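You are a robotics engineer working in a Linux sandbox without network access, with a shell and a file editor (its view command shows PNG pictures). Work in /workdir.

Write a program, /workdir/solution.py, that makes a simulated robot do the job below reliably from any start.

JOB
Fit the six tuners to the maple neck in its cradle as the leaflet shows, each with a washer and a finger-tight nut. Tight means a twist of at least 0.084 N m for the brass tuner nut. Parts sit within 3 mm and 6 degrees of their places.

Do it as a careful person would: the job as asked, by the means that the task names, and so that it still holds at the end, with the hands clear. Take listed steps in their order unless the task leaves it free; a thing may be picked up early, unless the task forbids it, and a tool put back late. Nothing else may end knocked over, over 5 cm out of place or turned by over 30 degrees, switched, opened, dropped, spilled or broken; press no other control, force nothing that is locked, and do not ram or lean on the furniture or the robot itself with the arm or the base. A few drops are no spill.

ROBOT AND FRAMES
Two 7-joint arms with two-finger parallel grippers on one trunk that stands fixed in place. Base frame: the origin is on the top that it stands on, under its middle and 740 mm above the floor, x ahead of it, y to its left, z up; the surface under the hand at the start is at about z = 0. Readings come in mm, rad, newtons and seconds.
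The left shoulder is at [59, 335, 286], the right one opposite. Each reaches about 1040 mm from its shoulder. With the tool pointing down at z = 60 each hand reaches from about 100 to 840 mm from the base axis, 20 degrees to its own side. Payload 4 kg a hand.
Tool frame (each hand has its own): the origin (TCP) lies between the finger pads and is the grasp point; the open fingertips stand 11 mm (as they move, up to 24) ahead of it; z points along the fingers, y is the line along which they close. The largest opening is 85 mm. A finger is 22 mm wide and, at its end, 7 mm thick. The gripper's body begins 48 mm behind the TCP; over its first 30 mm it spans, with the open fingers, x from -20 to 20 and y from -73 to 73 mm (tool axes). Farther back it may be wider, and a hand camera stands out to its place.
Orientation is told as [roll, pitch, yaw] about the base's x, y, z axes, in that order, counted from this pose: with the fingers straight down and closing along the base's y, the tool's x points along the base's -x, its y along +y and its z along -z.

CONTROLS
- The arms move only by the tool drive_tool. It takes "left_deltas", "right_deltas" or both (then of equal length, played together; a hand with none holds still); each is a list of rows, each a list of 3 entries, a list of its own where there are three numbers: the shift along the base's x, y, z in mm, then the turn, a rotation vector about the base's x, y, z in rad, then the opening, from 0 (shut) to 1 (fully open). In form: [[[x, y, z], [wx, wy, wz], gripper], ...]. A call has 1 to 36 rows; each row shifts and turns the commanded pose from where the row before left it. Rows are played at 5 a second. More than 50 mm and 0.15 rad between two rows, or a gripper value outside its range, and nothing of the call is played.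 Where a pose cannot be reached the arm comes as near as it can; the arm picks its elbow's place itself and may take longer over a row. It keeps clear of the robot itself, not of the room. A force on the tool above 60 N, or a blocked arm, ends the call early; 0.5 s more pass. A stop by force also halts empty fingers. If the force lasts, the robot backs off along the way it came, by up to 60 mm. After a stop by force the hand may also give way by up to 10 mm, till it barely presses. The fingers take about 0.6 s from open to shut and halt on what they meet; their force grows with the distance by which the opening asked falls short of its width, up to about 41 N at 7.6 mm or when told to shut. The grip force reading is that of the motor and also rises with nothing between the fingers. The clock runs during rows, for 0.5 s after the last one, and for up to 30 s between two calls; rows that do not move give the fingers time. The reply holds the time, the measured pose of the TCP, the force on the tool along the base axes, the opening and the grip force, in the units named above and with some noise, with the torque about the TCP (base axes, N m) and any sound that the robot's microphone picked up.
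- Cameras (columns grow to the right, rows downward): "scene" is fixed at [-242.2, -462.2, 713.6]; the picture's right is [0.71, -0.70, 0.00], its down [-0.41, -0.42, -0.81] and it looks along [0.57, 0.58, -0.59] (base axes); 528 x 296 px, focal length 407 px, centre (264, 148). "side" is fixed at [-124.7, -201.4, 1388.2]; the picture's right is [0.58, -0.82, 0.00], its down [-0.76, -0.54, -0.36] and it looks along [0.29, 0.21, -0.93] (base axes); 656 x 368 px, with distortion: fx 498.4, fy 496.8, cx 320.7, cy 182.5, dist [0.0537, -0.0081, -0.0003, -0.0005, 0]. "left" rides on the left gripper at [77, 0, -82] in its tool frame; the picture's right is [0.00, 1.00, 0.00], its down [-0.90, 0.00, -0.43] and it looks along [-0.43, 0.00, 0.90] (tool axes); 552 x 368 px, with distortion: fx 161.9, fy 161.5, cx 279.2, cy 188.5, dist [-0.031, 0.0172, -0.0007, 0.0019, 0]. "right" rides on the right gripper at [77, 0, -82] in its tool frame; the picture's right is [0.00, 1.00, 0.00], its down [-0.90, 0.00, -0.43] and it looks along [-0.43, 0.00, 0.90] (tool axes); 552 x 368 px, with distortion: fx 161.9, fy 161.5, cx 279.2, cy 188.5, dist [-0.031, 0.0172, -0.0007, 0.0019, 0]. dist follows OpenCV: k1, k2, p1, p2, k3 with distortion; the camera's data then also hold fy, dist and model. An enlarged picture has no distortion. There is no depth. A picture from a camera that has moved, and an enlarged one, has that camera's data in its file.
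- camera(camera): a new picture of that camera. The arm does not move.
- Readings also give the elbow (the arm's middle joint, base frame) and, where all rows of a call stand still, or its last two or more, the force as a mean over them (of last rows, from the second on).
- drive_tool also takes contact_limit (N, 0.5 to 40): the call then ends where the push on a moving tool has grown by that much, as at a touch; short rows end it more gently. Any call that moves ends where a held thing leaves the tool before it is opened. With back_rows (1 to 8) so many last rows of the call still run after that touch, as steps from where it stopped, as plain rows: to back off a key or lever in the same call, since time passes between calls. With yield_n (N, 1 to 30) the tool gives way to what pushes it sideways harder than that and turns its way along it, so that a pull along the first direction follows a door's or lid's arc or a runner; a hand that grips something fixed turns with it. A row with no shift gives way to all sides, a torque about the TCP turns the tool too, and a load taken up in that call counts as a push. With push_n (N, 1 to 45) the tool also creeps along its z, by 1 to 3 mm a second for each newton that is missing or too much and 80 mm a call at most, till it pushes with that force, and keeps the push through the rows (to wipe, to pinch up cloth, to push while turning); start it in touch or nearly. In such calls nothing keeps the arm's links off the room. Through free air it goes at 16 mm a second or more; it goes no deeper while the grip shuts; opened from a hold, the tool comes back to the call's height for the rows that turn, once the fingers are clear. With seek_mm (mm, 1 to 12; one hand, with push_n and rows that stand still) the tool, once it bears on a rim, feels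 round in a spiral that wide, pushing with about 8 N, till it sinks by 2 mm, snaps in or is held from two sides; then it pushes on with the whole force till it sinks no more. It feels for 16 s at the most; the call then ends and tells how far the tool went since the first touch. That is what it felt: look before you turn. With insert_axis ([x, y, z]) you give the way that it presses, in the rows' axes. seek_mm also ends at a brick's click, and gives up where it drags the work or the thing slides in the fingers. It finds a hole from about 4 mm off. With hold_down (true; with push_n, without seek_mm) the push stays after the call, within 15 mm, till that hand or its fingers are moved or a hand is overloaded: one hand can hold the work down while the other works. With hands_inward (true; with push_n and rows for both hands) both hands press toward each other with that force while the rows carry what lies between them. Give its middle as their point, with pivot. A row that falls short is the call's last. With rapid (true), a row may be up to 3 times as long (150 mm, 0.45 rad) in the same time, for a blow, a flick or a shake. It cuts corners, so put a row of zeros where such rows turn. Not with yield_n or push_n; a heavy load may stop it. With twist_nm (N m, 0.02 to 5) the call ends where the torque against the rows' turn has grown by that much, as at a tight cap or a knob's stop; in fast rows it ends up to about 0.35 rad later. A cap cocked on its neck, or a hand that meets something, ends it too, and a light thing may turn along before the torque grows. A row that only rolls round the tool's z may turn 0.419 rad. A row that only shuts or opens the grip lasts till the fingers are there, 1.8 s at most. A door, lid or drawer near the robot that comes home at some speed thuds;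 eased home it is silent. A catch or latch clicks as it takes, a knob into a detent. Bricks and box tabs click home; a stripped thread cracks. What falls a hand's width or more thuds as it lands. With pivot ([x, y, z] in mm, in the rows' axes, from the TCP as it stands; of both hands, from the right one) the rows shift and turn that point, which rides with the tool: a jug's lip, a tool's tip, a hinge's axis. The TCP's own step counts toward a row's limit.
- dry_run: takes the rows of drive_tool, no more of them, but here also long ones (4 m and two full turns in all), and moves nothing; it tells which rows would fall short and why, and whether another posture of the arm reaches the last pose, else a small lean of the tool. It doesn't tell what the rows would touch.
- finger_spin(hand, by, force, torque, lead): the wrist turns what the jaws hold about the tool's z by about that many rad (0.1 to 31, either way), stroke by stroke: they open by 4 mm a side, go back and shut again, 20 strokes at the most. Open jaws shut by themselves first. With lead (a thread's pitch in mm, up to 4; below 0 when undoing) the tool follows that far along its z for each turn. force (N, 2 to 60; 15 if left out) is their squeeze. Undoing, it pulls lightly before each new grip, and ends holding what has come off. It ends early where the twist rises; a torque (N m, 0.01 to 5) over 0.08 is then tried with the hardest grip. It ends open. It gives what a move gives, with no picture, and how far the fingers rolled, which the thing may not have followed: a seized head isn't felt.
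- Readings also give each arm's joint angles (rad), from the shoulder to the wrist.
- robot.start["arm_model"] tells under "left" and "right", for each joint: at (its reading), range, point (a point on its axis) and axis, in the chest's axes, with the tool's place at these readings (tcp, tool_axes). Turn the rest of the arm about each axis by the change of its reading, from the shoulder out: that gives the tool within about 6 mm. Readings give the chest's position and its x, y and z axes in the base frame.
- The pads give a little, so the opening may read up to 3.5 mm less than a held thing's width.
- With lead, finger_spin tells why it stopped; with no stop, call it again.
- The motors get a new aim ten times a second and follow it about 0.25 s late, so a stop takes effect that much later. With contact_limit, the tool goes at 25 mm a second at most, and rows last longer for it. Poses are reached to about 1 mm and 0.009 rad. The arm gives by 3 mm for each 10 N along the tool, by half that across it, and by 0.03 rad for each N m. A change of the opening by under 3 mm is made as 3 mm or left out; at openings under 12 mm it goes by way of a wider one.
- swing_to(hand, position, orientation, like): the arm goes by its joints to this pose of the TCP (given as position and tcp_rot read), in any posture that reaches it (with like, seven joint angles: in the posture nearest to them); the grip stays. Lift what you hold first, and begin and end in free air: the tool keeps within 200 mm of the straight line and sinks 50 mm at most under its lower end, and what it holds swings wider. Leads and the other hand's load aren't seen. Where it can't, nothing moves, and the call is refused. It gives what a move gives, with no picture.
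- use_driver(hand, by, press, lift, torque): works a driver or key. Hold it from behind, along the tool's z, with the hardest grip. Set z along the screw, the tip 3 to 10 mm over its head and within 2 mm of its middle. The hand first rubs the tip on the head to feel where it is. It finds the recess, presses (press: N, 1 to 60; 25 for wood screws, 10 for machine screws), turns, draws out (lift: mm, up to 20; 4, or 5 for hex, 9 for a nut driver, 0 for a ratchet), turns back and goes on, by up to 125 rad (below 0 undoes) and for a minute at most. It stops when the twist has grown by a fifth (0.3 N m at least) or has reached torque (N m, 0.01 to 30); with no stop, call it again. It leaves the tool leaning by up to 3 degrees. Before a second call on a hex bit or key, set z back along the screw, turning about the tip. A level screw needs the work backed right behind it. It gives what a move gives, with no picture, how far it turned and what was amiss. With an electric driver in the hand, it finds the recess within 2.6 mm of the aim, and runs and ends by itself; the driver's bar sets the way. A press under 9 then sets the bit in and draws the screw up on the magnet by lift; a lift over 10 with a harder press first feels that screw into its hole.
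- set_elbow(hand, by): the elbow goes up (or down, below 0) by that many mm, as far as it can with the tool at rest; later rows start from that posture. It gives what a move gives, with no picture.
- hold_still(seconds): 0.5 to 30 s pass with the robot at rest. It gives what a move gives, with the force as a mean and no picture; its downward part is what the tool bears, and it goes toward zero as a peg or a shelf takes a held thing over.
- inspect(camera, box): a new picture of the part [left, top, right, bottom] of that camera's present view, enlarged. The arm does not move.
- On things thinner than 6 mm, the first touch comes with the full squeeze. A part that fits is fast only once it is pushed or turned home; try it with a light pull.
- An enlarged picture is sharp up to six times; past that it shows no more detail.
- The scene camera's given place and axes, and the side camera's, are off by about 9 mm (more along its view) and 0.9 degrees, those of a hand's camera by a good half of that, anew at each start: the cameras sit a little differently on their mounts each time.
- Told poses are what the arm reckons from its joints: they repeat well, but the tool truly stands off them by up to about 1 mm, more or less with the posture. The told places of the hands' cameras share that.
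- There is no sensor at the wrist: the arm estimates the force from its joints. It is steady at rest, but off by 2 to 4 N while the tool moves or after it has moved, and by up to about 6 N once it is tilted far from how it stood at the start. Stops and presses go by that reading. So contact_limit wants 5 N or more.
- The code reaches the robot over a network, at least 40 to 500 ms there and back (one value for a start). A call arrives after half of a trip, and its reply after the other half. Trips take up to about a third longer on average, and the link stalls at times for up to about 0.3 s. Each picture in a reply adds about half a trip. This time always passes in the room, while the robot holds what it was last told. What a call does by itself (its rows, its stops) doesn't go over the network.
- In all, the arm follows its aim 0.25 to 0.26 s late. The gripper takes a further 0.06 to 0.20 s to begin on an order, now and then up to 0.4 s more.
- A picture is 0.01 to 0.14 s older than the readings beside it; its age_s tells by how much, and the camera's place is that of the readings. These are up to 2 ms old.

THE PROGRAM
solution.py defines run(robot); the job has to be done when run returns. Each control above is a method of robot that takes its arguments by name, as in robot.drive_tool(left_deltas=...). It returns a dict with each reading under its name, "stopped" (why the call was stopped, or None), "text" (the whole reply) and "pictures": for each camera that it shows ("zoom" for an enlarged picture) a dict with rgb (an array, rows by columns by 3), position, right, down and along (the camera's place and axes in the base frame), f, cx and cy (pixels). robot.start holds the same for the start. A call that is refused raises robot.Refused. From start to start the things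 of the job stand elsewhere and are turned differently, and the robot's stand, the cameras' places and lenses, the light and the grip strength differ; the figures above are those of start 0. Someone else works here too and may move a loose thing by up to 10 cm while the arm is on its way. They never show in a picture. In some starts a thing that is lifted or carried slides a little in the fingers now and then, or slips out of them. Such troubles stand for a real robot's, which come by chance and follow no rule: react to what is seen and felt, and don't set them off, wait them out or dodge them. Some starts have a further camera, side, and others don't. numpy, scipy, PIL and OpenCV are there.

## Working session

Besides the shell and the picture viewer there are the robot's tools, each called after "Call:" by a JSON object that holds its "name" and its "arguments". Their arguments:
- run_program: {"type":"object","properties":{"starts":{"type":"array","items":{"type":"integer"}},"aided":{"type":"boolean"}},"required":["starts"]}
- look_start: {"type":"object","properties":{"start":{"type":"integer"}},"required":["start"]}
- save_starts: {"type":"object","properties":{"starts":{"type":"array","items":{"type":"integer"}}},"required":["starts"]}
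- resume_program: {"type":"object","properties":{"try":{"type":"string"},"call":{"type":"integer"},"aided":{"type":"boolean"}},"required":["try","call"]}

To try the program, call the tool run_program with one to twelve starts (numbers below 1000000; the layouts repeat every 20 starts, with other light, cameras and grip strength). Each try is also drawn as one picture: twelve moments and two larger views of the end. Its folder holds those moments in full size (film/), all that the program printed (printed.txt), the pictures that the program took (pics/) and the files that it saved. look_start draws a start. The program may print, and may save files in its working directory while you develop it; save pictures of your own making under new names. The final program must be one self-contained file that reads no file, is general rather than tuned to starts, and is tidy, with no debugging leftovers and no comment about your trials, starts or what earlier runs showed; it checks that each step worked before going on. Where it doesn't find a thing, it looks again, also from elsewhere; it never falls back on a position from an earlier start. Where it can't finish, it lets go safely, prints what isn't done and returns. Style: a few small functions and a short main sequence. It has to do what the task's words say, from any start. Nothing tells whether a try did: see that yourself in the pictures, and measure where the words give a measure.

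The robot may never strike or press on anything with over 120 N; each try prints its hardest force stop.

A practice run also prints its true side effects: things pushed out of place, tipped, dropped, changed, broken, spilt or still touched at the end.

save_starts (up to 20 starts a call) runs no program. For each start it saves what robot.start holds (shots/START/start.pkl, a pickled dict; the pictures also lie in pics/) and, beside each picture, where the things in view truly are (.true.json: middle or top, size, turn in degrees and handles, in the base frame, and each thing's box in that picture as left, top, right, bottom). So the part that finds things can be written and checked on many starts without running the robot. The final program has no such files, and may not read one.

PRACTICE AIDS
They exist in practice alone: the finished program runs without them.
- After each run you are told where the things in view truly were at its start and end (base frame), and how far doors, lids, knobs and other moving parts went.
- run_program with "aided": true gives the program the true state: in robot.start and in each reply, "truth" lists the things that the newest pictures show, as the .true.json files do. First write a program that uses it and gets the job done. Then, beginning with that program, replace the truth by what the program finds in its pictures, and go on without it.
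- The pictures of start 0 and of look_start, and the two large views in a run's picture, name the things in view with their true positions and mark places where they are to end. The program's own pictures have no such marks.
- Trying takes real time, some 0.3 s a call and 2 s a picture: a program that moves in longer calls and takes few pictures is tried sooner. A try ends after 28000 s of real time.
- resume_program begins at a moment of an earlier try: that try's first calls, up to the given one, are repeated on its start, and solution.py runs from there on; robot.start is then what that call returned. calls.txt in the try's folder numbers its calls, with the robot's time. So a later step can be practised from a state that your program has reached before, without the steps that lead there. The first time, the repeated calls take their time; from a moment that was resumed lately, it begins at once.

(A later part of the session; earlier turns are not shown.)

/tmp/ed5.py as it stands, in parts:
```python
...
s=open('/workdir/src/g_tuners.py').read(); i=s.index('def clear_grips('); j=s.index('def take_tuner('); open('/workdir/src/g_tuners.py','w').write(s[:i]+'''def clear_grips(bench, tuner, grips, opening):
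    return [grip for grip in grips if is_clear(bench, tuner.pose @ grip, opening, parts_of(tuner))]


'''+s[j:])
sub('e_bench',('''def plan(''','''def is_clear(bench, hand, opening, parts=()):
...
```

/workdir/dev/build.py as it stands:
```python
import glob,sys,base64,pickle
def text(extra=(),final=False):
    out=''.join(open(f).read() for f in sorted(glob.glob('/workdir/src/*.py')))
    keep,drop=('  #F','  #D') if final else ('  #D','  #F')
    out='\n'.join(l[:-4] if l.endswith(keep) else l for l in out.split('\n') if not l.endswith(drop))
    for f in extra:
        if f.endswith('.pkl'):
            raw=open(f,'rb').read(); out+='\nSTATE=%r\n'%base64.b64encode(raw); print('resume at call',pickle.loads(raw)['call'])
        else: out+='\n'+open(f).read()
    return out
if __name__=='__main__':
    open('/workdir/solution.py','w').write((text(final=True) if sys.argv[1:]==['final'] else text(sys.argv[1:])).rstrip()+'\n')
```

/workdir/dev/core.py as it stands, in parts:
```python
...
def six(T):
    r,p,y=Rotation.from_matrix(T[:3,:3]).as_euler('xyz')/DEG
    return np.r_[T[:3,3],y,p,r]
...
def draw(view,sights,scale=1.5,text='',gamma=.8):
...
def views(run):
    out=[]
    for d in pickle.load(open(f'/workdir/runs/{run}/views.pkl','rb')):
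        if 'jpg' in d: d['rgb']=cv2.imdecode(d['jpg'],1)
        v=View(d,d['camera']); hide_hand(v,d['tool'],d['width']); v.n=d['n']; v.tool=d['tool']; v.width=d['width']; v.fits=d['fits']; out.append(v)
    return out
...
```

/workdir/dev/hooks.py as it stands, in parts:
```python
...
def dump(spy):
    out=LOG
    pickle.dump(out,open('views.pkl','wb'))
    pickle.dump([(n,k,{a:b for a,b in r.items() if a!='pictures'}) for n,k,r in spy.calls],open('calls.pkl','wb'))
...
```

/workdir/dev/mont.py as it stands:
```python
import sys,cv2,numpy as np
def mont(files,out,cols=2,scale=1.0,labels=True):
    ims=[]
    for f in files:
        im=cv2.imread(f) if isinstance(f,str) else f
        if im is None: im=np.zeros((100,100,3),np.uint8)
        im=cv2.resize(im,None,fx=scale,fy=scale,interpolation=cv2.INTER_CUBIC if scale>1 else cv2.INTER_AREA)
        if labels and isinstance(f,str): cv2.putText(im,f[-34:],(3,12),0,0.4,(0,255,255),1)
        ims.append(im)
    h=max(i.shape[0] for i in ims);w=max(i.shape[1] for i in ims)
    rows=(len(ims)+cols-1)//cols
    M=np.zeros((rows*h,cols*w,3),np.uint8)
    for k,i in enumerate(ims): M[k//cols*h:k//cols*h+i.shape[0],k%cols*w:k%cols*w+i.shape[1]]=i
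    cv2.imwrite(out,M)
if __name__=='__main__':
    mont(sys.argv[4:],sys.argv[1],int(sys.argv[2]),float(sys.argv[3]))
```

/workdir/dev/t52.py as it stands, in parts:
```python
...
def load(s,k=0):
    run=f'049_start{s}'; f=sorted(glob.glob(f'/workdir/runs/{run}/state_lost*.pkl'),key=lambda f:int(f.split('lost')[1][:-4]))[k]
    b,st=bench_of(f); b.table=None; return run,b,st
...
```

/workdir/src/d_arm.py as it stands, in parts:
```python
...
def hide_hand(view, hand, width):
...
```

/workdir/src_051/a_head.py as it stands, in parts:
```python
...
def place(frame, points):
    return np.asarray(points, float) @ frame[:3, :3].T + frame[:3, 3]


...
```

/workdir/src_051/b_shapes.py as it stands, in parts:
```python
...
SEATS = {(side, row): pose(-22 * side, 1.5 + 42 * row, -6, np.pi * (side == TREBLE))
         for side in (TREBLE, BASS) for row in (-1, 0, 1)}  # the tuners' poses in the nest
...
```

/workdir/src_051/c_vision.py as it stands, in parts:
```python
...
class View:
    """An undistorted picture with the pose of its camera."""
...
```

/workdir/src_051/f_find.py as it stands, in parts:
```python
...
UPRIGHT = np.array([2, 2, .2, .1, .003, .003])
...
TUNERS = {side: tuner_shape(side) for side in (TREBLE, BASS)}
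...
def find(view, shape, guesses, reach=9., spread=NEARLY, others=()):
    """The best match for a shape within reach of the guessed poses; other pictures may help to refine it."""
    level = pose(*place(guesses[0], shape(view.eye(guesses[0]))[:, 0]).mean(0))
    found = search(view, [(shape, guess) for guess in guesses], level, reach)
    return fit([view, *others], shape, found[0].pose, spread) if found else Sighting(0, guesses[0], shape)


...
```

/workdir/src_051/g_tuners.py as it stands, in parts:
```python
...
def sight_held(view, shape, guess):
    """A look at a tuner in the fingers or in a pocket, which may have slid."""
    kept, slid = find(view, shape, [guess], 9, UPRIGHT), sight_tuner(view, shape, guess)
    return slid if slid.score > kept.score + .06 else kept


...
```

```bash
cd /workdir; grep -n -B12 -A3 "Setback" runs/052_start23/log.txt | sed 's/np.float64//g' | sed -E "s/'F'.*'w'//" | cut -c1-230 | head -70
```

```text
26-tuner [152.04 315.28   0.   -61.91] right [-165.  -15.] [280.29 204.5   14.     0.04]
27-   pick 0.65 [-3.    0.98  0.   -0.82  0.    0.  ]
28-   width 8.9
29-   in hand 0.65 [ 0.11 -0.41 -0.    0.3   0.    0.01] nest 0.73 [-0.98  0.83  0.26]
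30-   short 2.4
31-   set 0.65 [-0.16  0.05  0.7  -0.03  0.01  0.11]
32-tuner [274.39 432.56   0.   147.7 ] left [135.  -9.] [280.26 246.5   14.     0.04]
33-   pick 0.57 [ 0.11  1.7   0.   -0.14  0.    0.  ]
34-   width 8.9
35-   in hand 0.55 [ 0.9   0.38  0.22 -0.51 -0.06 -0.02] nest 0.63 [-0.34 -0.65 -0.27]
36-   short 2.2
37-   set 0.48 [-0.38 -0.68  0.17  0.96 -0.13 -1.36]
38:Setback: a tuner does not stand in its pocket.
39-# 124 262.4
40-count: nest 0.70 [(1, -1), (-1, -1), (-1, 0)] 3
41-tuner [ 377.44  456.      0.   -104.55] left [180.   9.] [ 235.58  245.27   14.   -179.86]
--
57-   short 5.8
58-   in hand 0.65 [-4.14  0.65  1.95 -1.56 16.46 -0.  ] nest 0.53 [0.72 1.26 0.26]
59-#176 drive_tool {'left_deltas': 3} t 350.4 ('l', [279.8, 288.0, 60.8], [0.009, 0.012, -3.1], , 9.2, 27.6) ['left hand out of reach, approached as far as the arm can: row 3 (row 3: joint 4 at its end (1 is at the shoulder); shor
60-#177 drive_tool {'left_deltas': 1} t 351.3 ('l', [280.0, 288.0, 60.8], [0.009, 0.012, -3.1], , 9.2, 27.6) ['left hand out of reach, approached as far as the arm can: row 1 (row 1: joint 4 at its end (1 is at the shoulder); shor
61-#178 drive_tool {'left_deltas': 9, 'contact_limit': 7} t 352.9 ('l', [283.9, 287.9, 59.6], [0.005, 0.03, -3.098], , 9.2, 27.9) ['left hand out of reach, approached as far as the arm can: row 4 (row 4: joint 4 at its end (1 is a
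62-   short 11.7
63-   in hand 0.63 [-0.08 -0.05 -0.05  0.02  0.02 -0.  ] nest 0.46 [0.45 1.34 0.37]
64-#181 drive_tool {'left_deltas': 1} t 355.2 ('l', [284.2, 288.4, 65.3], [0.009, 0.037, -3.093], , 9.2, 28.0) ['left hand out of reach, approached as far as the arm can: row 1 (row 1: joint 4 at its end (1 is at the shoulder); sh
65-#182 drive_tool {'left_deltas': 1} t 356.0 ('l', [284.3, 288.4, 66.1], [0.009, 0.033, -3.093], , 9.2, 28.0) ['left hand out of reach, approached as far as the arm can: row 1 (row 1: joint 4 at its end (1 is at the shoulder); sh
66-   short 18.2
67-   in hand 0.61 [-0.03 -0.05 -0.01 -0.04 -0.01 -0.04] nest 0.41 [0.48 1.13 0.46]
68-#187 drive_tool {'left_deltas': 1} t 362.4 ('l', [290.8, 286.6, 67.1], [0.002, 0.059, -3.093], , 9.2, 28.0) ['left hand out of reach, approached as far as the arm can: row 1 (row 1: joint 4 at its end (1 is at the shoulder); sh
69:Setback: the left hand did not get to its place.
70-# 187 362.4
71-count: nest 0.63 [(1, -1), (1, 1), (-1, 0)] 0
72-   hunt 0.79 [347.89 364.74   4.53  -0.08   0.63  -0.22] 0.48 [347.78 364.67   0.    -0.46   0.     0.  ]
```

```bash
cd /workdir; sed -n 1,125p runs/052_start23/log.txt | sed 's/np.float64//g' | grep -v "^#\|^    \[" | cut -c1-170
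```

```text
saved get_ready call 47
count: nest 0.74 [] 6
tuner [ 370.63  204.09    0.   -136.78] left [180.   9.] [ 236.29  204.47   14.   -179.96]
   pick 0.58 [ 1.82 -1.93  0.    0.53  0.    0.  ]
   width 9.2
   in hand 0.67 [-0.45  0.53  0.12 -0.21 -0.08  0.04] nest 0.62 [-1.46 -0.3  -0.35]
   short 2.6
   set 0.72 [-0.43  0.41  1.77 -0.32  0.06  0.15]
UNWIND [-1.674, 0.195, -0.628, 1.948, 0.134, 1.042, -0.148]
tuner [152.04 315.28   0.   -61.91] right [-165.  -15.] [280.29 204.5   14.     0.04]
   pick 0.65 [-3.    0.98  0.   -0.82  0.    0.  ]
   width 8.9
   in hand 0.65 [ 0.11 -0.41 -0.    0.3   0.    0.01] nest 0.73 [-0.98  0.83  0.26]
   short 2.4
   set 0.65 [-0.16  0.05  0.7  -0.03  0.01  0.11]
tuner [274.39 432.56   0.   147.7 ] left [135.  -9.] [280.26 246.5   14.     0.04]
   pick 0.57 [ 0.11  1.7   0.   -0.14  0.    0.  ]
   width 8.9
   in hand 0.55 [ 0.9   0.38  0.22 -0.51 -0.06 -0.02] nest 0.63 [-0.34 -0.65 -0.27]
   short 2.2
   set 0.48 [-0.38 -0.68  0.17  0.96 -0.13 -1.36]
Setback: a tuner does not stand in its pocket.
count: nest 0.70 [(1, -1), (-1, -1), (-1, 0)] 3
tuner [ 377.44  456.      0.   -104.55] left [180.   9.] [ 235.58  245.27   14.   -179.86]
   pick 0.61 [ 2.   -2.05  0.    0.11  0.    0.  ]
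   width 9.2
   in hand 0.67 [-1.08  0.29  0.16  0.32 -0.12  0.06] nest 0.70 [-0.99  0.95 -0.02]
   short 2.1
   set 0.65 [ 0.59  0.02  0.89 -0.21 -0.24 -0.08]
tuner [303.44 530.95   0.    81.43] left [-165.   15.] [ 235.48  287.27   14.   -179.86]
   pick 0.56 [-1.65  1.13  0.    0.22  0.    0.  ]
   width 8.9
   in hand 0.63 [-0.9   0.24  0.22  0.28 -0.17  0.01] nest 0.62 [-0.86  1.29  0.02]
   short 2.2
   set 0.63 [ 0.3   0.63  1.49 -0.39  0.16  0.45]
tuner [ 167.17  582.26    0.   -178.98] left [180.  -9.] [279.48 287.37  14.     0.14]
   pick 0.65 [1.89 1.28 0.   0.24 0.   0.  ]
   width 9.2
   in hand 0.54 [ 0.73 -0.13  0.08 -1.69  0.02  0.04] nest 0.53 [ 0.92  1.03 -0.01]
   short 5.8
   in hand 0.65 [-4.14  0.65  1.95 -1.56 16.46 -0.  ] nest 0.53 [0.72 1.26 0.26]
   short 11.7
   in hand 0.63 [-0.08 -0.05 -0.05  0.02  0.02 -0.  ] nest 0.46 [0.45 1.34 0.37]
   short 18.2
   in hand 0.61 [-0.03 -0.05 -0.01 -0.04 -0.01 -0.04] nest 0.41 [0.48 1.13 0.46]
Setback: the left hand did not get to its place.
count: nest 0.63 [(1, -1), (1, 1), (-1, 0)] 0
   hunt 0.79 [347.89 364.74   4.53  -0.08   0.63  -0.22] 0.48 [347.78 364.67   0.    -0.46   0.     0.  ]
UNWIND [-1.585, 0.332, -2.04, 2.36, 0.361, 0.969, -2.525]
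   hunt 0.76 [278.73 204.89  12.08   0.29  -0.79   0.02] 0.55 [279.36 204.46  15.05   1.46   0.49  -1.23]
UNWIND [-1.705, -0.435, -2.03, 2.346, -0.634, 0.695, -1.159]
   hunt 0.79 [235.91 245.85  13.98 179.21  -0.33   0.79] 0.45 [235.34 246.17  13.99 179.48   0.     0.3 ]
tuner [235.34 246.17  13.99 179.48] left [180.   9.] [ 235.99  246.8    14.   -179.83]
   pick 0.62 [ 1.44  0.51  1.15  0.13  0.   -0.  ]
   width 9.2
   in hand 0.64 [-0.33  0.32 -0.09 -0.27  0.04 -0.1 ] nest 0.64 [-1.34 -0.21  0.43]
   short 2.6
   set 0.69 [ 0.5   0.1   0.34 -0.08 -0.29  0.39]
tuner [347.78 364.67   0.    -0.46] left [180.  -9.] [279.86 288.94  14.     0.17]
   pick 0.66 [ 0.59 -0.2   0.   -0.1   0.    0.  ]
   width 9.2
   in hand 0.60 [ 0.05 -0.37  0.13 -0.49 -0.01 -0.05] nest 0.51 [ 0.73 -0.61 -0.24]
   short 2.5
   set 0.63 [ 0.45  0.    1.16  0.43 -0.14  0.01]
count: nest 0.61 [(1, -1), (1, 0), (1, 1), (-1, 0)] 0
   hunt 0.74 [282.15 286.79  10.84   2.51  -7.08  -9.49] 0.58 [280.57 289.64  14.42  -0.43  -0.15   1.44]
   hunt 0.70 [281.41 200.28   9.23   2.59  -2.62 -17.1 ] 0.49 [280.14 204.03  14.12   1.34  -1.24  -1.66]
tuner [280.14 204.03  14.12   1.34] left [180.  -0.] [280.   204.94  14.     0.15]
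   pick 0.48 [-0.17 -0.46 -1.01  0.06  0.    0.  ]
   width 9.2
   in hand 0.64 [ 0.16  0.45  2.09 -0.75  2.39  1.32] nest 0.48 [-0.02 -0.54  0.14]
   short 3.2
   set 0.68 [ 0.86 -0.14  1.08  0.06 -0.25  0.12]
count: nest 0.62 [(1, -1), (1, 0), (1, 1), (-1, 0)] 0
   hunt 0.75 [281.75 202.31  11.09   1.82  -7.18  -9.2 ] 0.55 [280.34 204.23  14.86   0.69  -0.11  -0.24]
   hunt 0.64 [280.68 286.91  11.95   4.1   -0.31  -4.31] 0.57 [280.68 289.56  14.71  -0.35  -0.16   1.34]
saved fit_tuners call 348
   again 0.76 0.83 [462.14 274.61  14.5    1.64   0.     0.  ]
neck 0.74 [459.47 272.74  15.     1.6    0.     0.  ] 0.75 [459.51 272.74  15.44   1.57   0.59  -0.06]
   grips [  0.  -23.5   3.6 -90.   10.    0. ] [  -0.   -440.     14.89   90.     -0.      0.  ]
   nest 0.67 [-0.31  0.27  0.41 -0.02  0.    0.  ]
   neck near 0.86 [1.98 1.46 0.05 0.03 0.   0.  ]
   widths 73.3 53.1
   in hand 0.78 [ 0.94 -0.07 -0.11 -0.18  0.05  0.86]
   down [ 0.45 -0.22 45.79  0.03 -0.12 -0.23]
   in hand 0.81 [-0.07 -0.03 -0.14  0.03 -0.05  0.13]
   down [ 0.83 -0.36 20.95 -0.06 -0.17 -0.1 ]
   in hand 0.82 [ 0.01  0.03 -0.03  0.01 -0.09  0.05]
   down [ 1.05 -0.33 -0.68 -0.05 -0.26 -0.05]
   set 0.58 0.77 [ 0.5   0.    0.89 -0.03 -0.86 -0.24]
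saved fit_neck call 387
   again 0.88 0.88 [367.42 -18.88  21.6    0.07   0.     0.  ]
```

```bash
cd /workdir; cat src/c_vision.py | cut -c1-200
```

```text
# ---------------------------------------------------------------- seeing

FAINT = .05  # an edge counts half if the brightness changes by this share per pixel
Sighting = namedtuple('Sighting', 'score pose shape')


def score_of(sighting):
    return sighting.score


def camera_pose(picture):
    matrix = pose(*picture['position'])
    axes = np.column_stack([picture['right'], picture['down'], picture['along']])
    matrix[:3, :3] = Rotation.from_matrix(axes).as_matrix()
    return matrix


class View:
    """An undistorted picture with the pose of its camera."""

    def __init__(self, picture, camera):
        self.camera = camera
        self.focal, self.centre = picture['f'], np.array([picture['cx'], picture['cy']]) - .5
        self.image = picture['rgb'].astype(np.float32) + 20
        self.free = np.pad(np.ones(np.subtract(self.image.shape[:2], 6), np.uint8), 3)

    def hide(self, frame, *spans):
        """Leaves out what lies behind a box."""
        corners = self.pixels(frame, list(itertools.product(*spans))).astype(np.int32)
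        cv2.fillConvexPoly(self.free, cv2.convexHull(corners), 0)

    def eye(self, frame):
        return place(inv(frame), self.camera[:3, 3])

    def pixels(self, frame, points):
        ahead = place(inv(self.camera) @ frame, points)
        return self.centre + self.focal * ahead[..., :2] / np.maximum(ahead[..., 2:], 1)

    def shows(self, pixels):
        cells = np.clip(pixels, 0, np.subtract(self.free.shape[::-1], 1)).astype(int)
        return self.free[cells[..., 1], cells[..., 0]] > 0

    def colours(self, pixels):
        return cv2.remap(self.image, pixels.astype(np.float32), None, cv2.INTER_LINEAR,
                         borderMode=cv2.BORDER_REPLICATE)


def edge_field(view, frame, ticks):
    """Edges on the frame's xy plane, as complex numbers of twice their normal's angle."""
    fine = np.add.outer(ticks, np.array([-.25, .25]) * (ticks[1] - ticks[0])).ravel()
    pixels = view.pixels(frame, np.stack(np.meshgrid(fine, fine, 0.), -1)[:, :, 0])
    image = np.log(cv2.resize(view.colours(pixels), (len(ticks),) * 2, interpolation=cv2.INTER_AREA))
    slope = (cv2.Sobel(image, -1, 1, 0) + 1j * cv2.Sobel(image, -1, 0, 1)) / 8
    field = (slope ** 2).sum(2) * view.shows(pixels[::2, ::2])
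    return ndimage.gaussian_filter(field / (abs(field) + FAINT ** 2), .7).astype(np.complex64)


def search(view, guesses, frame, reach, count=1):
    """Slides each guess (shape, pose) over the frame's xy plane; gives the best matches."""
    eye, outlines = view.eye(frame), []
    grain = max(.7, min(1.3, reach / 25))
    for shape, guess in guesses:
        edges = place(inv(frame) @ guess, shape(view.eye(guess)))
        outlines.append((eye + (edges - eye) * eye[2] / (eye[2] - edges[..., 2:]))[..., :2])
    size = fft.next_fast_len(2 * int((reach + max(abs(o).max() for o in outlines)) / grain) + 4)
    ticks = (np.arange(size) - size // 2) * grain
    field = fft.fft2(edge_field(view, frame, ticks))
    best, winner = np.zeros((size, size)), np.zeros((size, size), int)
    for index, outline in enumerate(outlines):
        stamp = np.zeros((size, size), np.complex64)
        cells = np.round(outline[:, 0] / grain).astype(int)
        normal = (outline[:, 1] - outline[:, 0]) @ [1j, -1]
        np.add.at(stamp, (cells[:, 1], cells[:, 0]), (normal / abs(normal)) ** 2 / len(cells))
        score = fft.ifft2(field * fft.fft2(stamp).conj()).real
        winner[score > best] = index
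        best = np.maximum(best, score)
    best[np.hypot(*np.meshgrid(ticks, ticks)) > reach] = 0
    rows, columns = np.nonzero((best == ndimage.maximum_filter(best, int(12 / grain))) & (best > 0))
    found = []
    for i in np.argsort(-best[rows, columns])[:count]:
        shape, guess = guesses[winner[rows[i], columns[i]]]
        shift = frame[:3, :2] @ ticks[[columns[i], rows[i]]]
        found.append(Sighting(best[rows[i], columns[i]], moved(guess, shift), shape))
    return found


def nearby_edges(view, pixels, blur):
    """For each edge of a shape: its normal, the way to the picture's edge and how clear that is."""
    along = pixels[:, 1] - pixels[:, 0]
    along /= norm(along, axis=1, keepdims=True) + 1e-9
    normal = along[:, ::-1] * [-1, 1]
    steps = np.arange(-np.ceil(3 * blur) - 1, np.ceil(3 * blur) + 1.1, .5)
    across = pixels[:, :1] + normal[:, None] * steps[:, None]
    profiles = np.array([view.colours(across + k * along[:, None]) for k in (-1.5, 0, 1.5)])
    profiles /= profiles.mean((0, 2), keepdims=True)
    slope = ((profiles[:, :, 2:] - profiles[:, :, :-2]).mean(0) ** 2).sum(2)
    askew = ((profiles[2] - profiles[0])[:, 2:-2] ** 2).sum(2)
    peak = (slope[:, 1:-1] >= slope[:, :-2]) & (slope[:, 1:-1] > slope[:, 2:])
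    strength = slope[:, 1:-1] / (slope[:, 1:-1] + askew / 4 + FAINT ** 2)
    weight = peak * strength ** 2 * np.exp(-.5 * (steps[2:-2] / blur) ** 2)
    offset = weight @ steps[2:-2] / (weight.sum(1) + 1e-9)
    return normal, offset, weight.max(1) * view.shows(pixels[:, 0])


def clarity(view, shape, frame):
    """How well a picture shows a shape that is roughly at a pose."""
    return nearby_edges(view, view.pixels(frame, shape(view.eye(frame))), 3)[2].mean()


def fit(views, shape, start, spread, slack=1.5):
    """Refines a pose in one or more pictures; spread tells how far x, y, z, yaw, pitch and roll may be off."""
    change, probes = np.zeros(6), np.diag([.1, .1, .1, .001, .001, .001])
    for coarseness in np.r_[np.linspace(1, 0, 8), 0, 0, 0]:
        frame, matrix, vector, scores = start @ pose(*change), np.eye(6), np.zeros(6), []
        for view in views:
            edges = shape(view.eye(frame))
            scale = view.focal / norm(view.eye(frame) - edges[:, 0].mean(0))
            blur = max(1, .2 * scale) ** (1 - coarseness) * max(1, slack * scale) ** coarseness
            pixels = view.pixels(frame, edges)
            normal, offset, weight = nearby_edges(view, pixels, blur)
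            shifts = [view.pixels(start @ pose(*change + p), edges[:, 0]) - pixels[:, 0] for p in probes]
            slopes = (np.array(shifts) * normal).sum(2).T / probes.diagonal()
            weighted = (slopes * spread).T * weight / blur ** 2
            matrix += weighted @ (slopes * spread)
            vector += weighted @ (offset + slopes @ change)
            scores.append(weight.sum() / max(view.shows(pixels[:, 0]).sum(), .6 * len(weight)))
        change = spread * np.linalg.solve(matrix, vector)
    return Sighting(np.mean(scores), start @ pose(*change), shape)
```

```bash
cd /workdir/dev; cat core.py t54.py | cut -c1-250; cat ../src/b_shapes.py | cut -c1-160; nproc
```

```text
import sys; sys.path.insert(0,'/workdir/dev')
import build as _b, pickle, json, glob, time
exec(compile(_b.text(),'solution','exec'),globals())
from mont import mont
np.set_printoptions(precision=2,suppress=True,linewidth=170)
def six(T):
    r,p,y=Rotation.from_matrix(T[:3,:3]).as_euler('xyz')/DEG
    return np.r_[T[:3,3],y,p,r]
def rgb(view): return np.clip(view.image-20,0,255).astype('u1')
def draw(view,sights,scale=1.5,text='',gamma=.8):
    im=(255*(rgb(view)[...,::-1]/255)**gamma).astype('u1')
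    im=cv2.resize(im,None,fx=scale,fy=scale,interpolation=cv2.INTER_CUBIC)
    for s in sights:
        px=view.pixels(s.pose,s.shape(view.eye(s.pose)))[:,0]
        for u in px:
            if abs(u).max()<3000: cv2.circle(im,tuple(int(a) for a in ((u+.5)*scale-.5)*16),16,(0,0,255),-1,cv2.LINE_AA,4)
        u=px.mean(0)*scale
        if abs(u).max()<3000: cv2.putText(im,'%.2f'%s.score,(int(u[0]),int(u[1])),0,.45,(255,255,0),1)
    cv2.putText(im,text,(3,14),0,.45,(0,255,255),1)
    return im
def views(run):
    out=[]
    for d in pickle.load(open(f'/workdir/runs/{run}/views.pkl','rb')):
        if 'jpg' in d: d['rgb']=cv2.imdecode(d['jpg'],1)
        v=View(d,d['camera']); hide_hand(v,d['tool'],d['width']); v.n=d['n']; v.tool=d['tool']; v.width=d['width']; v.fits=d['fits']; out.append(v)
    return out
def overlay(v,least=.3,scale=1.):
    S=[Sighting(s,p,(lambda e:lambda eye:e)(e)) for s,p,e,name,st in v.fits if s>least]
    im=draw(v,S,scale,'#%d'%v.n)
    c=cv2.findContours(cv2.resize(v.free,None,fx=scale,fy=scale,interpolation=0),cv2.RETR_LIST,cv2.CHAIN_APPROX_SIMPLE)[0]; cv2.drawContours(im,c,-1,(255,128,0),1)
    return im
def tsix(T): return six(T@FLIP)
from core import *
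import sys
for run in sys.argv[1:]:
    L=pickle.load(open(f'/workdir/runs/{run}/views.pkl','rb'))
    C=pickle.load(open(f'/workdir/runs/{run}/calls.pkl','rb'))
    T={}
    for n,k,r in C[:130]:
        for d in r.get('truth',[]):
            if 'side tuner' in d['name']: T.setdefault((round(d['centre'][0],-1),round(d['centre'][1],-1)),[])
    best={}
    for v in L:
        if v['n']>135: break
        for s,p,e,name,st in v['fits']:
            if name=='tuner_shape':
                for k in T:
                    if norm(place(p,(18,0,0))[:2]-k)<20: T[k].append(round(float(s),2))
            else: best.setdefault(name,[]).append(round(float(s),2))
    print(run,{k:sorted(v)[::-1][:3] for k,v in best.items()}); print('    ',[(k,sorted(v)[::-1][:3]) for k,v in T.items()])

# ---------------------------------------------------------------- shapes
# A shape takes the eye's place in its own frame and gives its edges: pairs of close points.

def line(*corners, step=2.5):
    edges = []
    for a, b in zip(np.array(corners[:-1], float), np.array(corners[1:], float)):
        count = max(1, round(norm(b - a) / step))
        at = a + np.outer((np.arange(count) + 1) / (count + 1), b - a)
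        edges.append(np.stack([at, at + .1 * (b - a) / norm(b - a)], 1))
    return np.concatenate(edges)


def flat(corners, z, step=2.5):
    return line(*[(x, y, z) for x, y in corners], step=step)


def ring(x, y, z, radius, count=16, stretch=1., squareness=2.):
    angle = (np.arange(count)[:, None] + [.5, .51]) * 2 * np.pi / count
    cos, sin = np.cos(angle), np.sin(angle)
    radius = radius / (abs(cos) ** squareness + abs(sin) ** squareness) ** (1 / squareness)
    return np.stack([x + radius * cos, y + stretch * radius * sin, z + 0 * angle], -1)


def rod(a, b, radius, eye):
    side = np.cross(np.subtract(b, a), eye - a)
    side *= radius / norm(side)
    return np.concatenate([line(a + side, b + side), line(a - side, b - side)])


def slab(x, y, low, high, radius, bevel=0., stretch=1., squareness=2.):
    """Points on a rounded, upright solid."""
    layers = (low, radius - bevel), (low + bevel, radius), (high - bevel, radius), (high, radius - bevel)
    return np.concatenate([ring(x, y, z, size, 48, stretch, squareness)[:, 0] for z, size in layers])


def silhouette(points, eye, step=2.5):
    """The outline of a convex solid."""
    ahead = points.mean(0) - eye
    seen = (points - eye) @ np.linalg.svd(ahead[None])[2][1:].T / ((points - eye) @ ahead)[:, None]
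    hull = cv2.convexHull(np.float32(1e5 * seen), returnPoints=False).ravel()
    corners = points[np.r_[hull, hull[0]]]
    run = np.r_[0, np.cumsum(norm(np.diff(corners, axis=0), axis=1))]
    at = np.arange(step / 2, run[-1], step)[:, None] + [0, .1]
    return np.stack([np.interp(at, run, column) for column in corners.T], -1)


def both_sides(edges, axis):
    return np.concatenate([edges, edges * np.where(np.arange(3) == axis, -1, 1)])


def finger_shape(eye):
    """The open fingers and the palm, in the tool frame."""
    side = [(10.93, y, z) for y, z in ((44.3, 0), (44.3, -27.03), (49.54, -27.03), (49.54, 7.23), (44.3, 7.23))]
    return both_sides(np.concatenate([
        line(*side[:2], step=4), line(*side[1:3], step=1.3), line(*side[2:4], step=3), line(*side[3:], step=1.7),
        line((7.6, 55.77, -16), (7.6, 55.77, -26)),
        line((-10.93, 42.85, 4), (-10.93, 42.85, -26), step=3),
        line((6, 42.85, 10.4), (-6, 42.85, 10.4), step=3),
        line((10.15, 8, -49.17), (10.15, 14.5, -49.17), step=1.1)]), 1)


def nest_shape(eye):
    """The top of the blue nest; the origin is at its middle."""
    corners = [(0, -67.5), (43, -67.5)]
    for y in (-42, 0, 42):
        corners += [(43, y - 7.9), (35.5, y - 7.9), (35.5, y - 11), (12.5, y - 11), (12.5, y + 11),
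                    (35.5, y + 11), (35.5, y - 1.1), (43, y - 1.1)]
    return both_sides(flat(corners + [(43, 69.5), (0, 69.5)], 0, 5), 0)


TREBLE, BASS = 1, -1  # the side of the post that the shaft lies on
SEATS = {(side, row): pose(-22 * side, 1.5 + 42 * row, -6, np.pi * (side == TREBLE))
         for side in (TREBLE, BASS) for row in (-1, 0, 1)}  # the tuners' poses in the nest
KEY = slab(35.2, 6, 2.35, 8.65, 8.5, 1, 1.24, 3.1)
HOUSING = slab(2, 1.5, 0, 11, 10.8, 1.3, .972, 20)
LID = flat([(12.2, -8.9), (12.2, 11.9), (-7.4, 11.9), (-7.4, -8.9), (12.2, -8.9)], 11, 3.5)
KNOB = slab(0, 0, 42.6, 44.7, 3, 1)
MIDDLE = 16, 0, 15


def tuner_body(side):
    """Key, shaft and housing; the origin is under the post and x points to the key."""
    def shape(eye):
        eye = eye * [1, side, 1]
        return np.concatenate([silhouette(KEY, eye), silhouette(HOUSING, eye, 6), LID,
                               rod((15, 6, 5.6), (26, 6, 5.6), 2.15, eye)]) * [1, side, 1]
    return shape


def post_shape(eye):
    return np.concatenate([silhouette(KNOB, eye, 1.7), ring(0, 0, 44.7, 2, 8), rod((0, 0, 26), (0, 0, 33), 4, eye)])


def tuner_shape(side):
    def shape(eye):
        return np.concatenate([tuner_body(side)(eye), post_shape(eye), rod((0, 0, 13), (0, 0, 21), 4.5, eye)])
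    return shape


def box_faces(low, high, bevel):
    """The middle, the normal and the rim of each face of a box."""
    middle, half = np.add(low, high) / 2, np.subtract(high, low) / 2
    for normal in np.r_[np.eye(3), -np.eye(3)]:
        at, u, v = middle + normal * half, np.roll(normal, 1) * (half - bevel), np.roll(normal, 2) * (half - bevel)
        yield at, normal, line(at + u + v, at + u - v, at - u - v, at - u + v, at + u + v, step=3)


def is_behind(points, eye, low, high):
    ends = (np.array([low, high])[:, None] - points) / (eye - points + 1e-9)
    return np.maximum(ends.min(0).max(1), 0) < ends.max(0).min(1)


PARTS = np.array([  # boxes round a tuner's housing, key, shaft and post
    [(-8.5, -8.7, .2), (12.8, 11.3, 10.8)], [(26.6, -4.6, 2.4), (43.8, 16.6, 8.6)],
    [(12.8, 3.8, 3.3), (26.4, 8.2, 7.8)], [(-4, -4, 11), (4, 4, 44.7)]])
FACES = list(box_faces(*PARTS[0], .9))
RODS = [((13, 6, 5.6), (26, 6, 5.6), 2.15), ((0, 0, 11), (0, 0, 22), 4.6),
        ((0, 0, 23), (0, 0, 33), 3.7), ((0, 0, 34), (0, 0, 44), 2.85)]


def fallen_shape(side):
    """A tuner from any side. Faces that are seen at a slant mirror the mat, so they are left out."""
    def shape(eye):
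        eye = eye * [1, side, 1]
        edges = np.concatenate(
            [silhouette(KEY, eye, 2), silhouette(KNOB * (.72, .72, 1), eye)]
            + [rim for at, normal, rim in FACES if (eye - at) @ normal > .35 * norm(eye - at)]
            + [rod(a, b, radius, eye) for a, b, radius in RODS if abs(np.sign(np.subtract(b, a)) @ eye) < .93 * norm(eye)])
        hidden = np.any([is_behind(edges[:, 0], eye, low + 2, high - 2) for low, high in PARTS[:2]], 0)
        return edges[~hidden] * [1, side, 1]
    return shape


HOLES = [(x, y) for x in (-22, 22) for y in (42, 0, -42)]  # the easiest to reach comes last
HEAD = (28, -68), (37, -59), (36.7, 2), (39, 73), (29, 81), (-12, 71), (-39, 61), (-36.7, 2), (-37, -59), (-28, -68)


def outline_shape(eye):
    """The rim of the headstock's face; the origin is amid the holes and y points to the tip."""
    return flat(HEAD, 0, 8)


def head_shape(eye):
    return np.concatenate([outline_shape(eye)] + [ring(x, y, 0, 5.1, 12) for x, y in HOLES])


def posts_shape(eye):
    """The headstock with the posts through it."""
    feet = [np.array([x, y, -25.]) for x, y in HOLES]
    return np.concatenate([outline_shape(eye)] + [post_shape(eye - foot) + foot for foot in feet])


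def neck_shape(eye):
    sides = both_sides(line((21.5, -92, 14), (27.5, -537, 14), step=10), 0)
    dots = [ring(0, y, 14, 3, 8) for y in (-175.5, -234.5, -287, -334)]
    return np.concatenate([head_shape(eye), sides] + dots)


WASHER = slab(0, 0, -1.6, 0, 8)  # the origin is on the top face, as for the nut
NUT = np.array([(7.5 * np.cos(a), 7.5 * np.sin(a), z) for z in (0, -6) for a in np.arange(7) * 60 * DEG])


def washer_shape(eye):
    return np.concatenate([silhouette(WASHER, eye, 1.8), ring(0, 0, 0, 4.35)])


def nut_shape(eye):
    return np.concatenate([silhouette(NUT, eye, 2.5), line(*NUT[:7]), ring(0, 0, 0, 4.35)])


def standing_nut_shape(eye):
    """A nut that stands on a flat; the origin is on the upper flat and x runs along the bore."""
    corners = (NUT[:, [2, 0, 1]] + (3, 0, -6.5)) * (1.15, 1, 1)
    return np.concatenate([silhouette(corners, eye, 1.5)] + [line(*corners[[i, i + 7]], step=1) for i in (1, 2)])


def corner_shape(spread, span, thickness=0.):
    """A board's corner at the origin. Its sides run to either side of x, off it by the angle spread."""
    def shape(eye):
        sides = [pose(yaw=way * spread)[:3, :2] * (1, way) for way in (-1, 1)]
        return np.concatenate([line(*np.outer(span, side[:, 0]) + UP * z, step=span[1] / 30) for side in sides
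                               for z in ((0, -thickness) if eye @ side[:, 1] > 0 else (0,))])
    return shape


def board_shape(eye):
    """The rim of the rack's board."""
    return flat([(-37.5, -125), (37.5, -125), (37.5, 125), (-37.5, 125), (-37.5, -125)], -10, 4)


def rack_shape(eye):
    """The six washers and six nuts on their pegs; the origin is amid them."""
    pegs = itertools.product(((-21, 0, 8), (21, 4.4, 6.9)), range(-100, 101, 40))
    return np.concatenate([ring(x, y, z, radius, 10) for (x, z, rim), y in pegs for radius in (rim, 4.35)])
2
```

```bash
cd /workdir/dev; cat > t62.py <<'E'
from core import *
import sys
from multiprocessing import Pool
def job(run):
    out=[]
    try:
        L=pickle.load(open(f'/workdir/runs/{run}/views.pkl','rb')); C=pickle.load(open(f'/workdir/runs/{run}/calls.pkl','rb'))
    except Exception: return out
    for d in L:
        names=[f[3] for f in d['fits']]
        if d['width']<80 or names[:1]!=['nest_shape'] or 'head_shape' in names or names.count('tuner_shape')<6: continue
        nest=d['fits'][0][1]
        tr=C[d['n']-1][2].get('truth')
        if tr is None: continue
        T=[t for t in tr if 'side tuner' in t['name']]
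        lab={}
        for key,seat in SEATS.items():
            p=nest@seat; c=place(p,(18,3*key[0],22))
            ds=[norm(np.array(t['centre'])-c) for t in T]
            lab[key]=1 if ds and min(ds)<6 else (0 if not ds or min(ds)>30 else -1)
        out.append((run,d['n'],{k:d[k] for k in d if k!='fits'},nest,lab))
    return out
runs=[f.split('/')[3] for f in sorted(glob.glob('/workdir/runs/04[3-9]_*/views.pkl')+glob.glob('/workdir/runs/05*/views.pkl'))]
D=sum(map(job,runs),[])
D=[d for d in D if any(d[4].values())]+[d for d in D if not any(d[4].values())][::4]
pickle.dump(D,open('counts.pkl','wb'))
print(len(D),sum(list(d[4].values()).count(1) for d in D),sum(list(d[4].values()).count(0) for d in D),sum(list(d[4].values()).count(-1) for d in D))
E
time python3 t62.py | cut -c1-200
```

```text
213 697 570 11
real	0m10.831s
user	0m8.082s
sys	0m2.330s
```

```bash
cd /workdir/dev; cat > t63.py <<'E'
from core import *
from multiprocessing import Pool
D=pickle.load(open('counts.pkl','rb'))
def job(x):
    run,n,d,nest,lab=x
    d=dict(d); d['rgb']=cv2.imdecode(d['jpg'],1); v=View(d,d['camera']); hide_hand(v,d['tool'],d['width'])
    o=[]
    ends = [(0, 0, 0), (0, 0, 45), (35, 0, 0)]
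    for key,seat in SEATS.items():
        p=nest@seat; s=sight_held(v,TUNERS[key[0]],p)
        k=find(v,TUNERS[key[0]],[p],9,UPRIGHT)
        o.append((run,n,key,lab[key],s.score,norm(place(s.pose, ends) - place(p, ends), axis=1).max(),k.score,norm(place(k.pose, ends) - place(p, ends), axis=1).max()))
    return o
R=sum(Pool(2).map(job,D[::2]+[d for d in D[1::2] if d[0][:2]=='05']),[])
pickle.dump(R,open('counts_r.pkl','wb'))
for lab in (1,0,-1):
    A=np.array([r[4:] for r in R if r[3]==lab]); print(lab,len(A)); print(np.percentile(A,[0,1,5,50,95,99,100],axis=0).T)
print([ (r[0],r[1],r[2],round(r[4],2),round(r[5],1),round(r[6],2),round(r[7],1)) for r in R if r[3]==1 and (r[4]<.5 or r[5]>3.3)])
print([ (r[0],r[1],r[2],r[3],round(r[4],2),round(r[5],1)) for r in R if r[3]!=1 and (r[4]>.33 and r[5]<3.3)])
E
time OMP_NUM_THREADS=1 python3 t63.py | sed 's/np.float64//g' | cut -c1-2500
```

```text
1 412
[[0.37 0.45 0.51 0.64 0.73 0.75 0.8 ]
 [0.08 0.2  0.26 0.61 3.63 4.53 9.7 ]
 [0.37 0.43 0.47 0.64 0.73 0.75 0.78]
 [0.08 0.19 0.26 0.57 0.93 3.58 8.61]]
0 320
[[ 0.17  0.18  0.19  0.23  0.3   0.31  0.32]
 [ 0.26  0.32  0.4   1.21  9.7  10.53 12.86]
 [ 0.16  0.17  0.19  0.22  0.25  0.26  0.28]
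 [ 0.26  0.32  0.4   1.17  2.63  2.74  2.8 ]]
-1 6
[[ 0.21  0.21  0.22  0.33  0.68  0.71  0.72]
 [ 0.32  0.35  0.49  9.12 13.2  13.25 13.26]
 [ 0.21  0.21  0.22  0.28  0.33  0.33  0.33]
 [ 0.32  0.35  0.49  3.64  7.64  7.84  7.89]]
[('043_start12', 262, (1, -1), (0.44), (4.5), (0.44), (4.5)), ('043_start12', 262, (1, 0), (0.44), (4.1), (0.44), (4.1)), ('043_start12', 262, (1, 1), (0.37), (4.2), (0.37), (4.2)), ('043_start12', 262, (-1, -1), (0.42), (3.5), (0.42), (3.5)), ('043_start12', 262, (-1, 0), (0.43), (3.3), (0.43), (3.3)), ('043_start12', 262, (-1, 1), (0.46), (3.6), (0.46), (3.6)), ('044_start10', 179, (-1, -1), (0.49), (0.4), (0.49), (0.4)), ('044_start10', 268, (-1, -1), (0.6), (3.7), (0.48), (0.4)), ('044_start10', 333, (-1, -1), (0.58), (3.8), (0.5), (0.5)), ('044_start10', 372, (-1, -1), (0.59), (3.8), (0.5), (0.5)), ('044_start10', 412, (-1, -1), (0.6), (3.8), (0.49), (0.5)), ('045_start10', 128, (-1, -1), (0.47), (0.6), (0.47), (0.6)), ('045_start14', 81, (1, 0), (0.46), (8.6), (0.46), (8.6)), ('045_start9', 403, (-1, -1), (0.72), (9.6), (0.43), (1.1)), ('045_start9', 403, (-1, 0), (0.76), (9.7), (0.55), (0.9)), ('047_start10', 186, (-1, -1), (0.6), (3.4), (0.49), (0.4)), ('047_start10', 186, (-1, 1), (0.47), (0.6), (0.47), (0.6)), ('048_start10', 175, (-1, -1), (0.53), (4.5), (0.43), (0.7)), ('049_start10', 166, (-1, -1), (0.57), (4.2), (0.5), (0.6)), ('050_start34', 200, (-1, -1), (0.62), (3.6), (0.52), (0.6)), ('052_start23', 195, (1, 0), (0.48), (0.9), (0.48), (0.9)), ('052_start23', 195, (-1, -1), (0.58), (4.4), (0.47), (0.3)), ('052_start23', 325, (-1, -1), (0.57), (4.5), (0.48), (0.5)), ('052_start23', 325, (-1, 1), (0.46), (0.4), (0.46), (0.4)), ('052_start26', 209, (-1, 0), (0.58), (3.7), (0.51), (0.9)), ('052_start36', 242, (-1, -1), (0.56), (3.5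), (0.49), (0.6)), ('052_start48', 198, (-1, 0), (0.48), (1.0), (0.48), (1.0)), ('052_start49', 276, (-1, -1), (0.55), (3.6), (0.48), (0.6)), ('052_start49', 276, (-1, 1), (0.48), (0.8), (0.48), (0.8)), ('050_start27', 157, (-1, -1), (0.65), (3.7), (0.58), (0.5)), ('052_start23', 287, (-1, -1), (0.58), (4.4), (0.48), (0.2)), ('052_start23', 287, (-1, 1), (0.47), (0.4), (0.47), (0.4)), ('052_start26', 85, (-1, -1), (0.61), (4.4), (0.52), (0.6)), ('052_start36', 168, (-1, -1), (0.45), (0.8), (0.45), (0.8)), ('052_start38', 198, (1, 1), (0.55), (5.1), (0.46), (0.6)), ('052_start38', 198, (-1, -1), (0.55), (4.2), (0.48), (0.5)), ('052_start38', 198, (-1, 0), (0.49), (0.6), (0.49), (0.6))]
[]
real	1m8.746s
user	2m10.667s
sys	0m0.346s
```

```bash
cd /workdir/dev; cat > t64.py <<'E'
from core import *
D=pickle.load(open('counts.pkl','rb'))
ims=[]
for run,n,d,nest,lab in D:
    if (run,n) in (('052_start23',195),('044_start10',268),('045_start9',403),('045_start14',81)):
        d=dict(d); d['rgb']=cv2.imdecode(d['jpg'],1); v=View(d,d['camera']); hide_hand(v,d['tool'],d['width'])
        S=[sight_held(v,TUNERS[k[0]],nest@s) for k,s in SEATS.items()]
        for (k,s),t in zip(SEATS.items(),S): print(run,k,'%.2f'%t.score,six(inv(nest@s)@t.pose))
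        ims.append(draw(v,S,1.4,run))
cv2.imwrite('../view/a.png',np.vstack([np.hstack(ims[:2]),np.hstack(ims[2:4])]))
E
python3 t64.py | cut -c1-150
```

```text
044_start10 (1, -1) 0.22 [-0.11 -1.08  0.02  1.37  0.01 -0.01]
044_start10 (1, 0) 0.52 [ 0.22 -0.12  0.04 -0.35 -0.02  0.12]
044_start10 (1, 1) 0.23 [-0.31  1.05  0.02  0.2  -0.    0.01]
044_start10 (-1, -1) 0.60 [-0.6   2.02  3.02 -1.45 -0.3   1.66]
044_start10 (-1, 0) 0.21 [-0.35 -0.19  0.04  1.19  0.    0.01]
044_start10 (-1, 1) 0.25 [-0.34 -0.85  0.04 -0.05 -0.   -0.  ]
045_start14 (1, -1) 0.22 [-0.28 -1.09  0.02  1.02  0.01 -0.  ]
045_start14 (1, 0) 0.46 [ 0.44 -6.36  0.07 -3.66 -0.05  0.06]
045_start14 (1, 1) 0.30 [ -0.44  -1.33   0.74  -0.44  -0.19 -13.26]
045_start14 (-1, -1) 0.69 [ 0.36  0.48  0.08 -1.58  0.01  0.03]
045_start14 (-1, 0) 0.24 [-0.37  0.03  0.01  0.39 -0.    0.01]
045_start14 (-1, 1) 0.25 [-0.25 -0.85  0.03 -0.58  0.01 -0.02]
045_start9 (1, -1) 0.69 [ 0.14 -0.14  0.04  0.   -0.12 -0.01]
045_start9 (1, 0) 0.73 [ 0.63 -0.28  0.09  0.05 -0.18 -0.02]
045_start9 (1, 1) 0.67 [ 0.64  0.17  0.1   0.24 -0.19  0.  ]
045_start9 (-1, -1) 0.72 [-0.86 -0.07  3.05 -0.24 13.2   0.72]
045_start9 (-1, 0) 0.76 [-0.84  0.27  3.16  0.17 13.29  0.22]
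045_start9 (-1, 1) 0.28 [-0.37  1.12  1.63  0.9   1.53 13.32]
052_start23 (1, -1) 0.51 [-0.18  0.83  0.01 -0.75 -0.01 -0.05]
052_start23 (1, 0) 0.48 [ 0.82  0.    0.04  0.34 -0.05 -0.1 ]
052_start23 (1, 1) 0.52 [ 0.62  0.08  0.04 -0.15 -0.03  0.  ]
052_start23 (-1, -1) 0.58 [-0.65  2.07  3.84 -1.68 -0.14  1.78]
052_start23 (-1, 0) 0.59 [-0.29  0.46  2.18 -1.6  -0.39  1.77]
052_start23 (-1, 1) 0.30 [-0.45  1.54  1.36  0.67  0.51 15.44]
```

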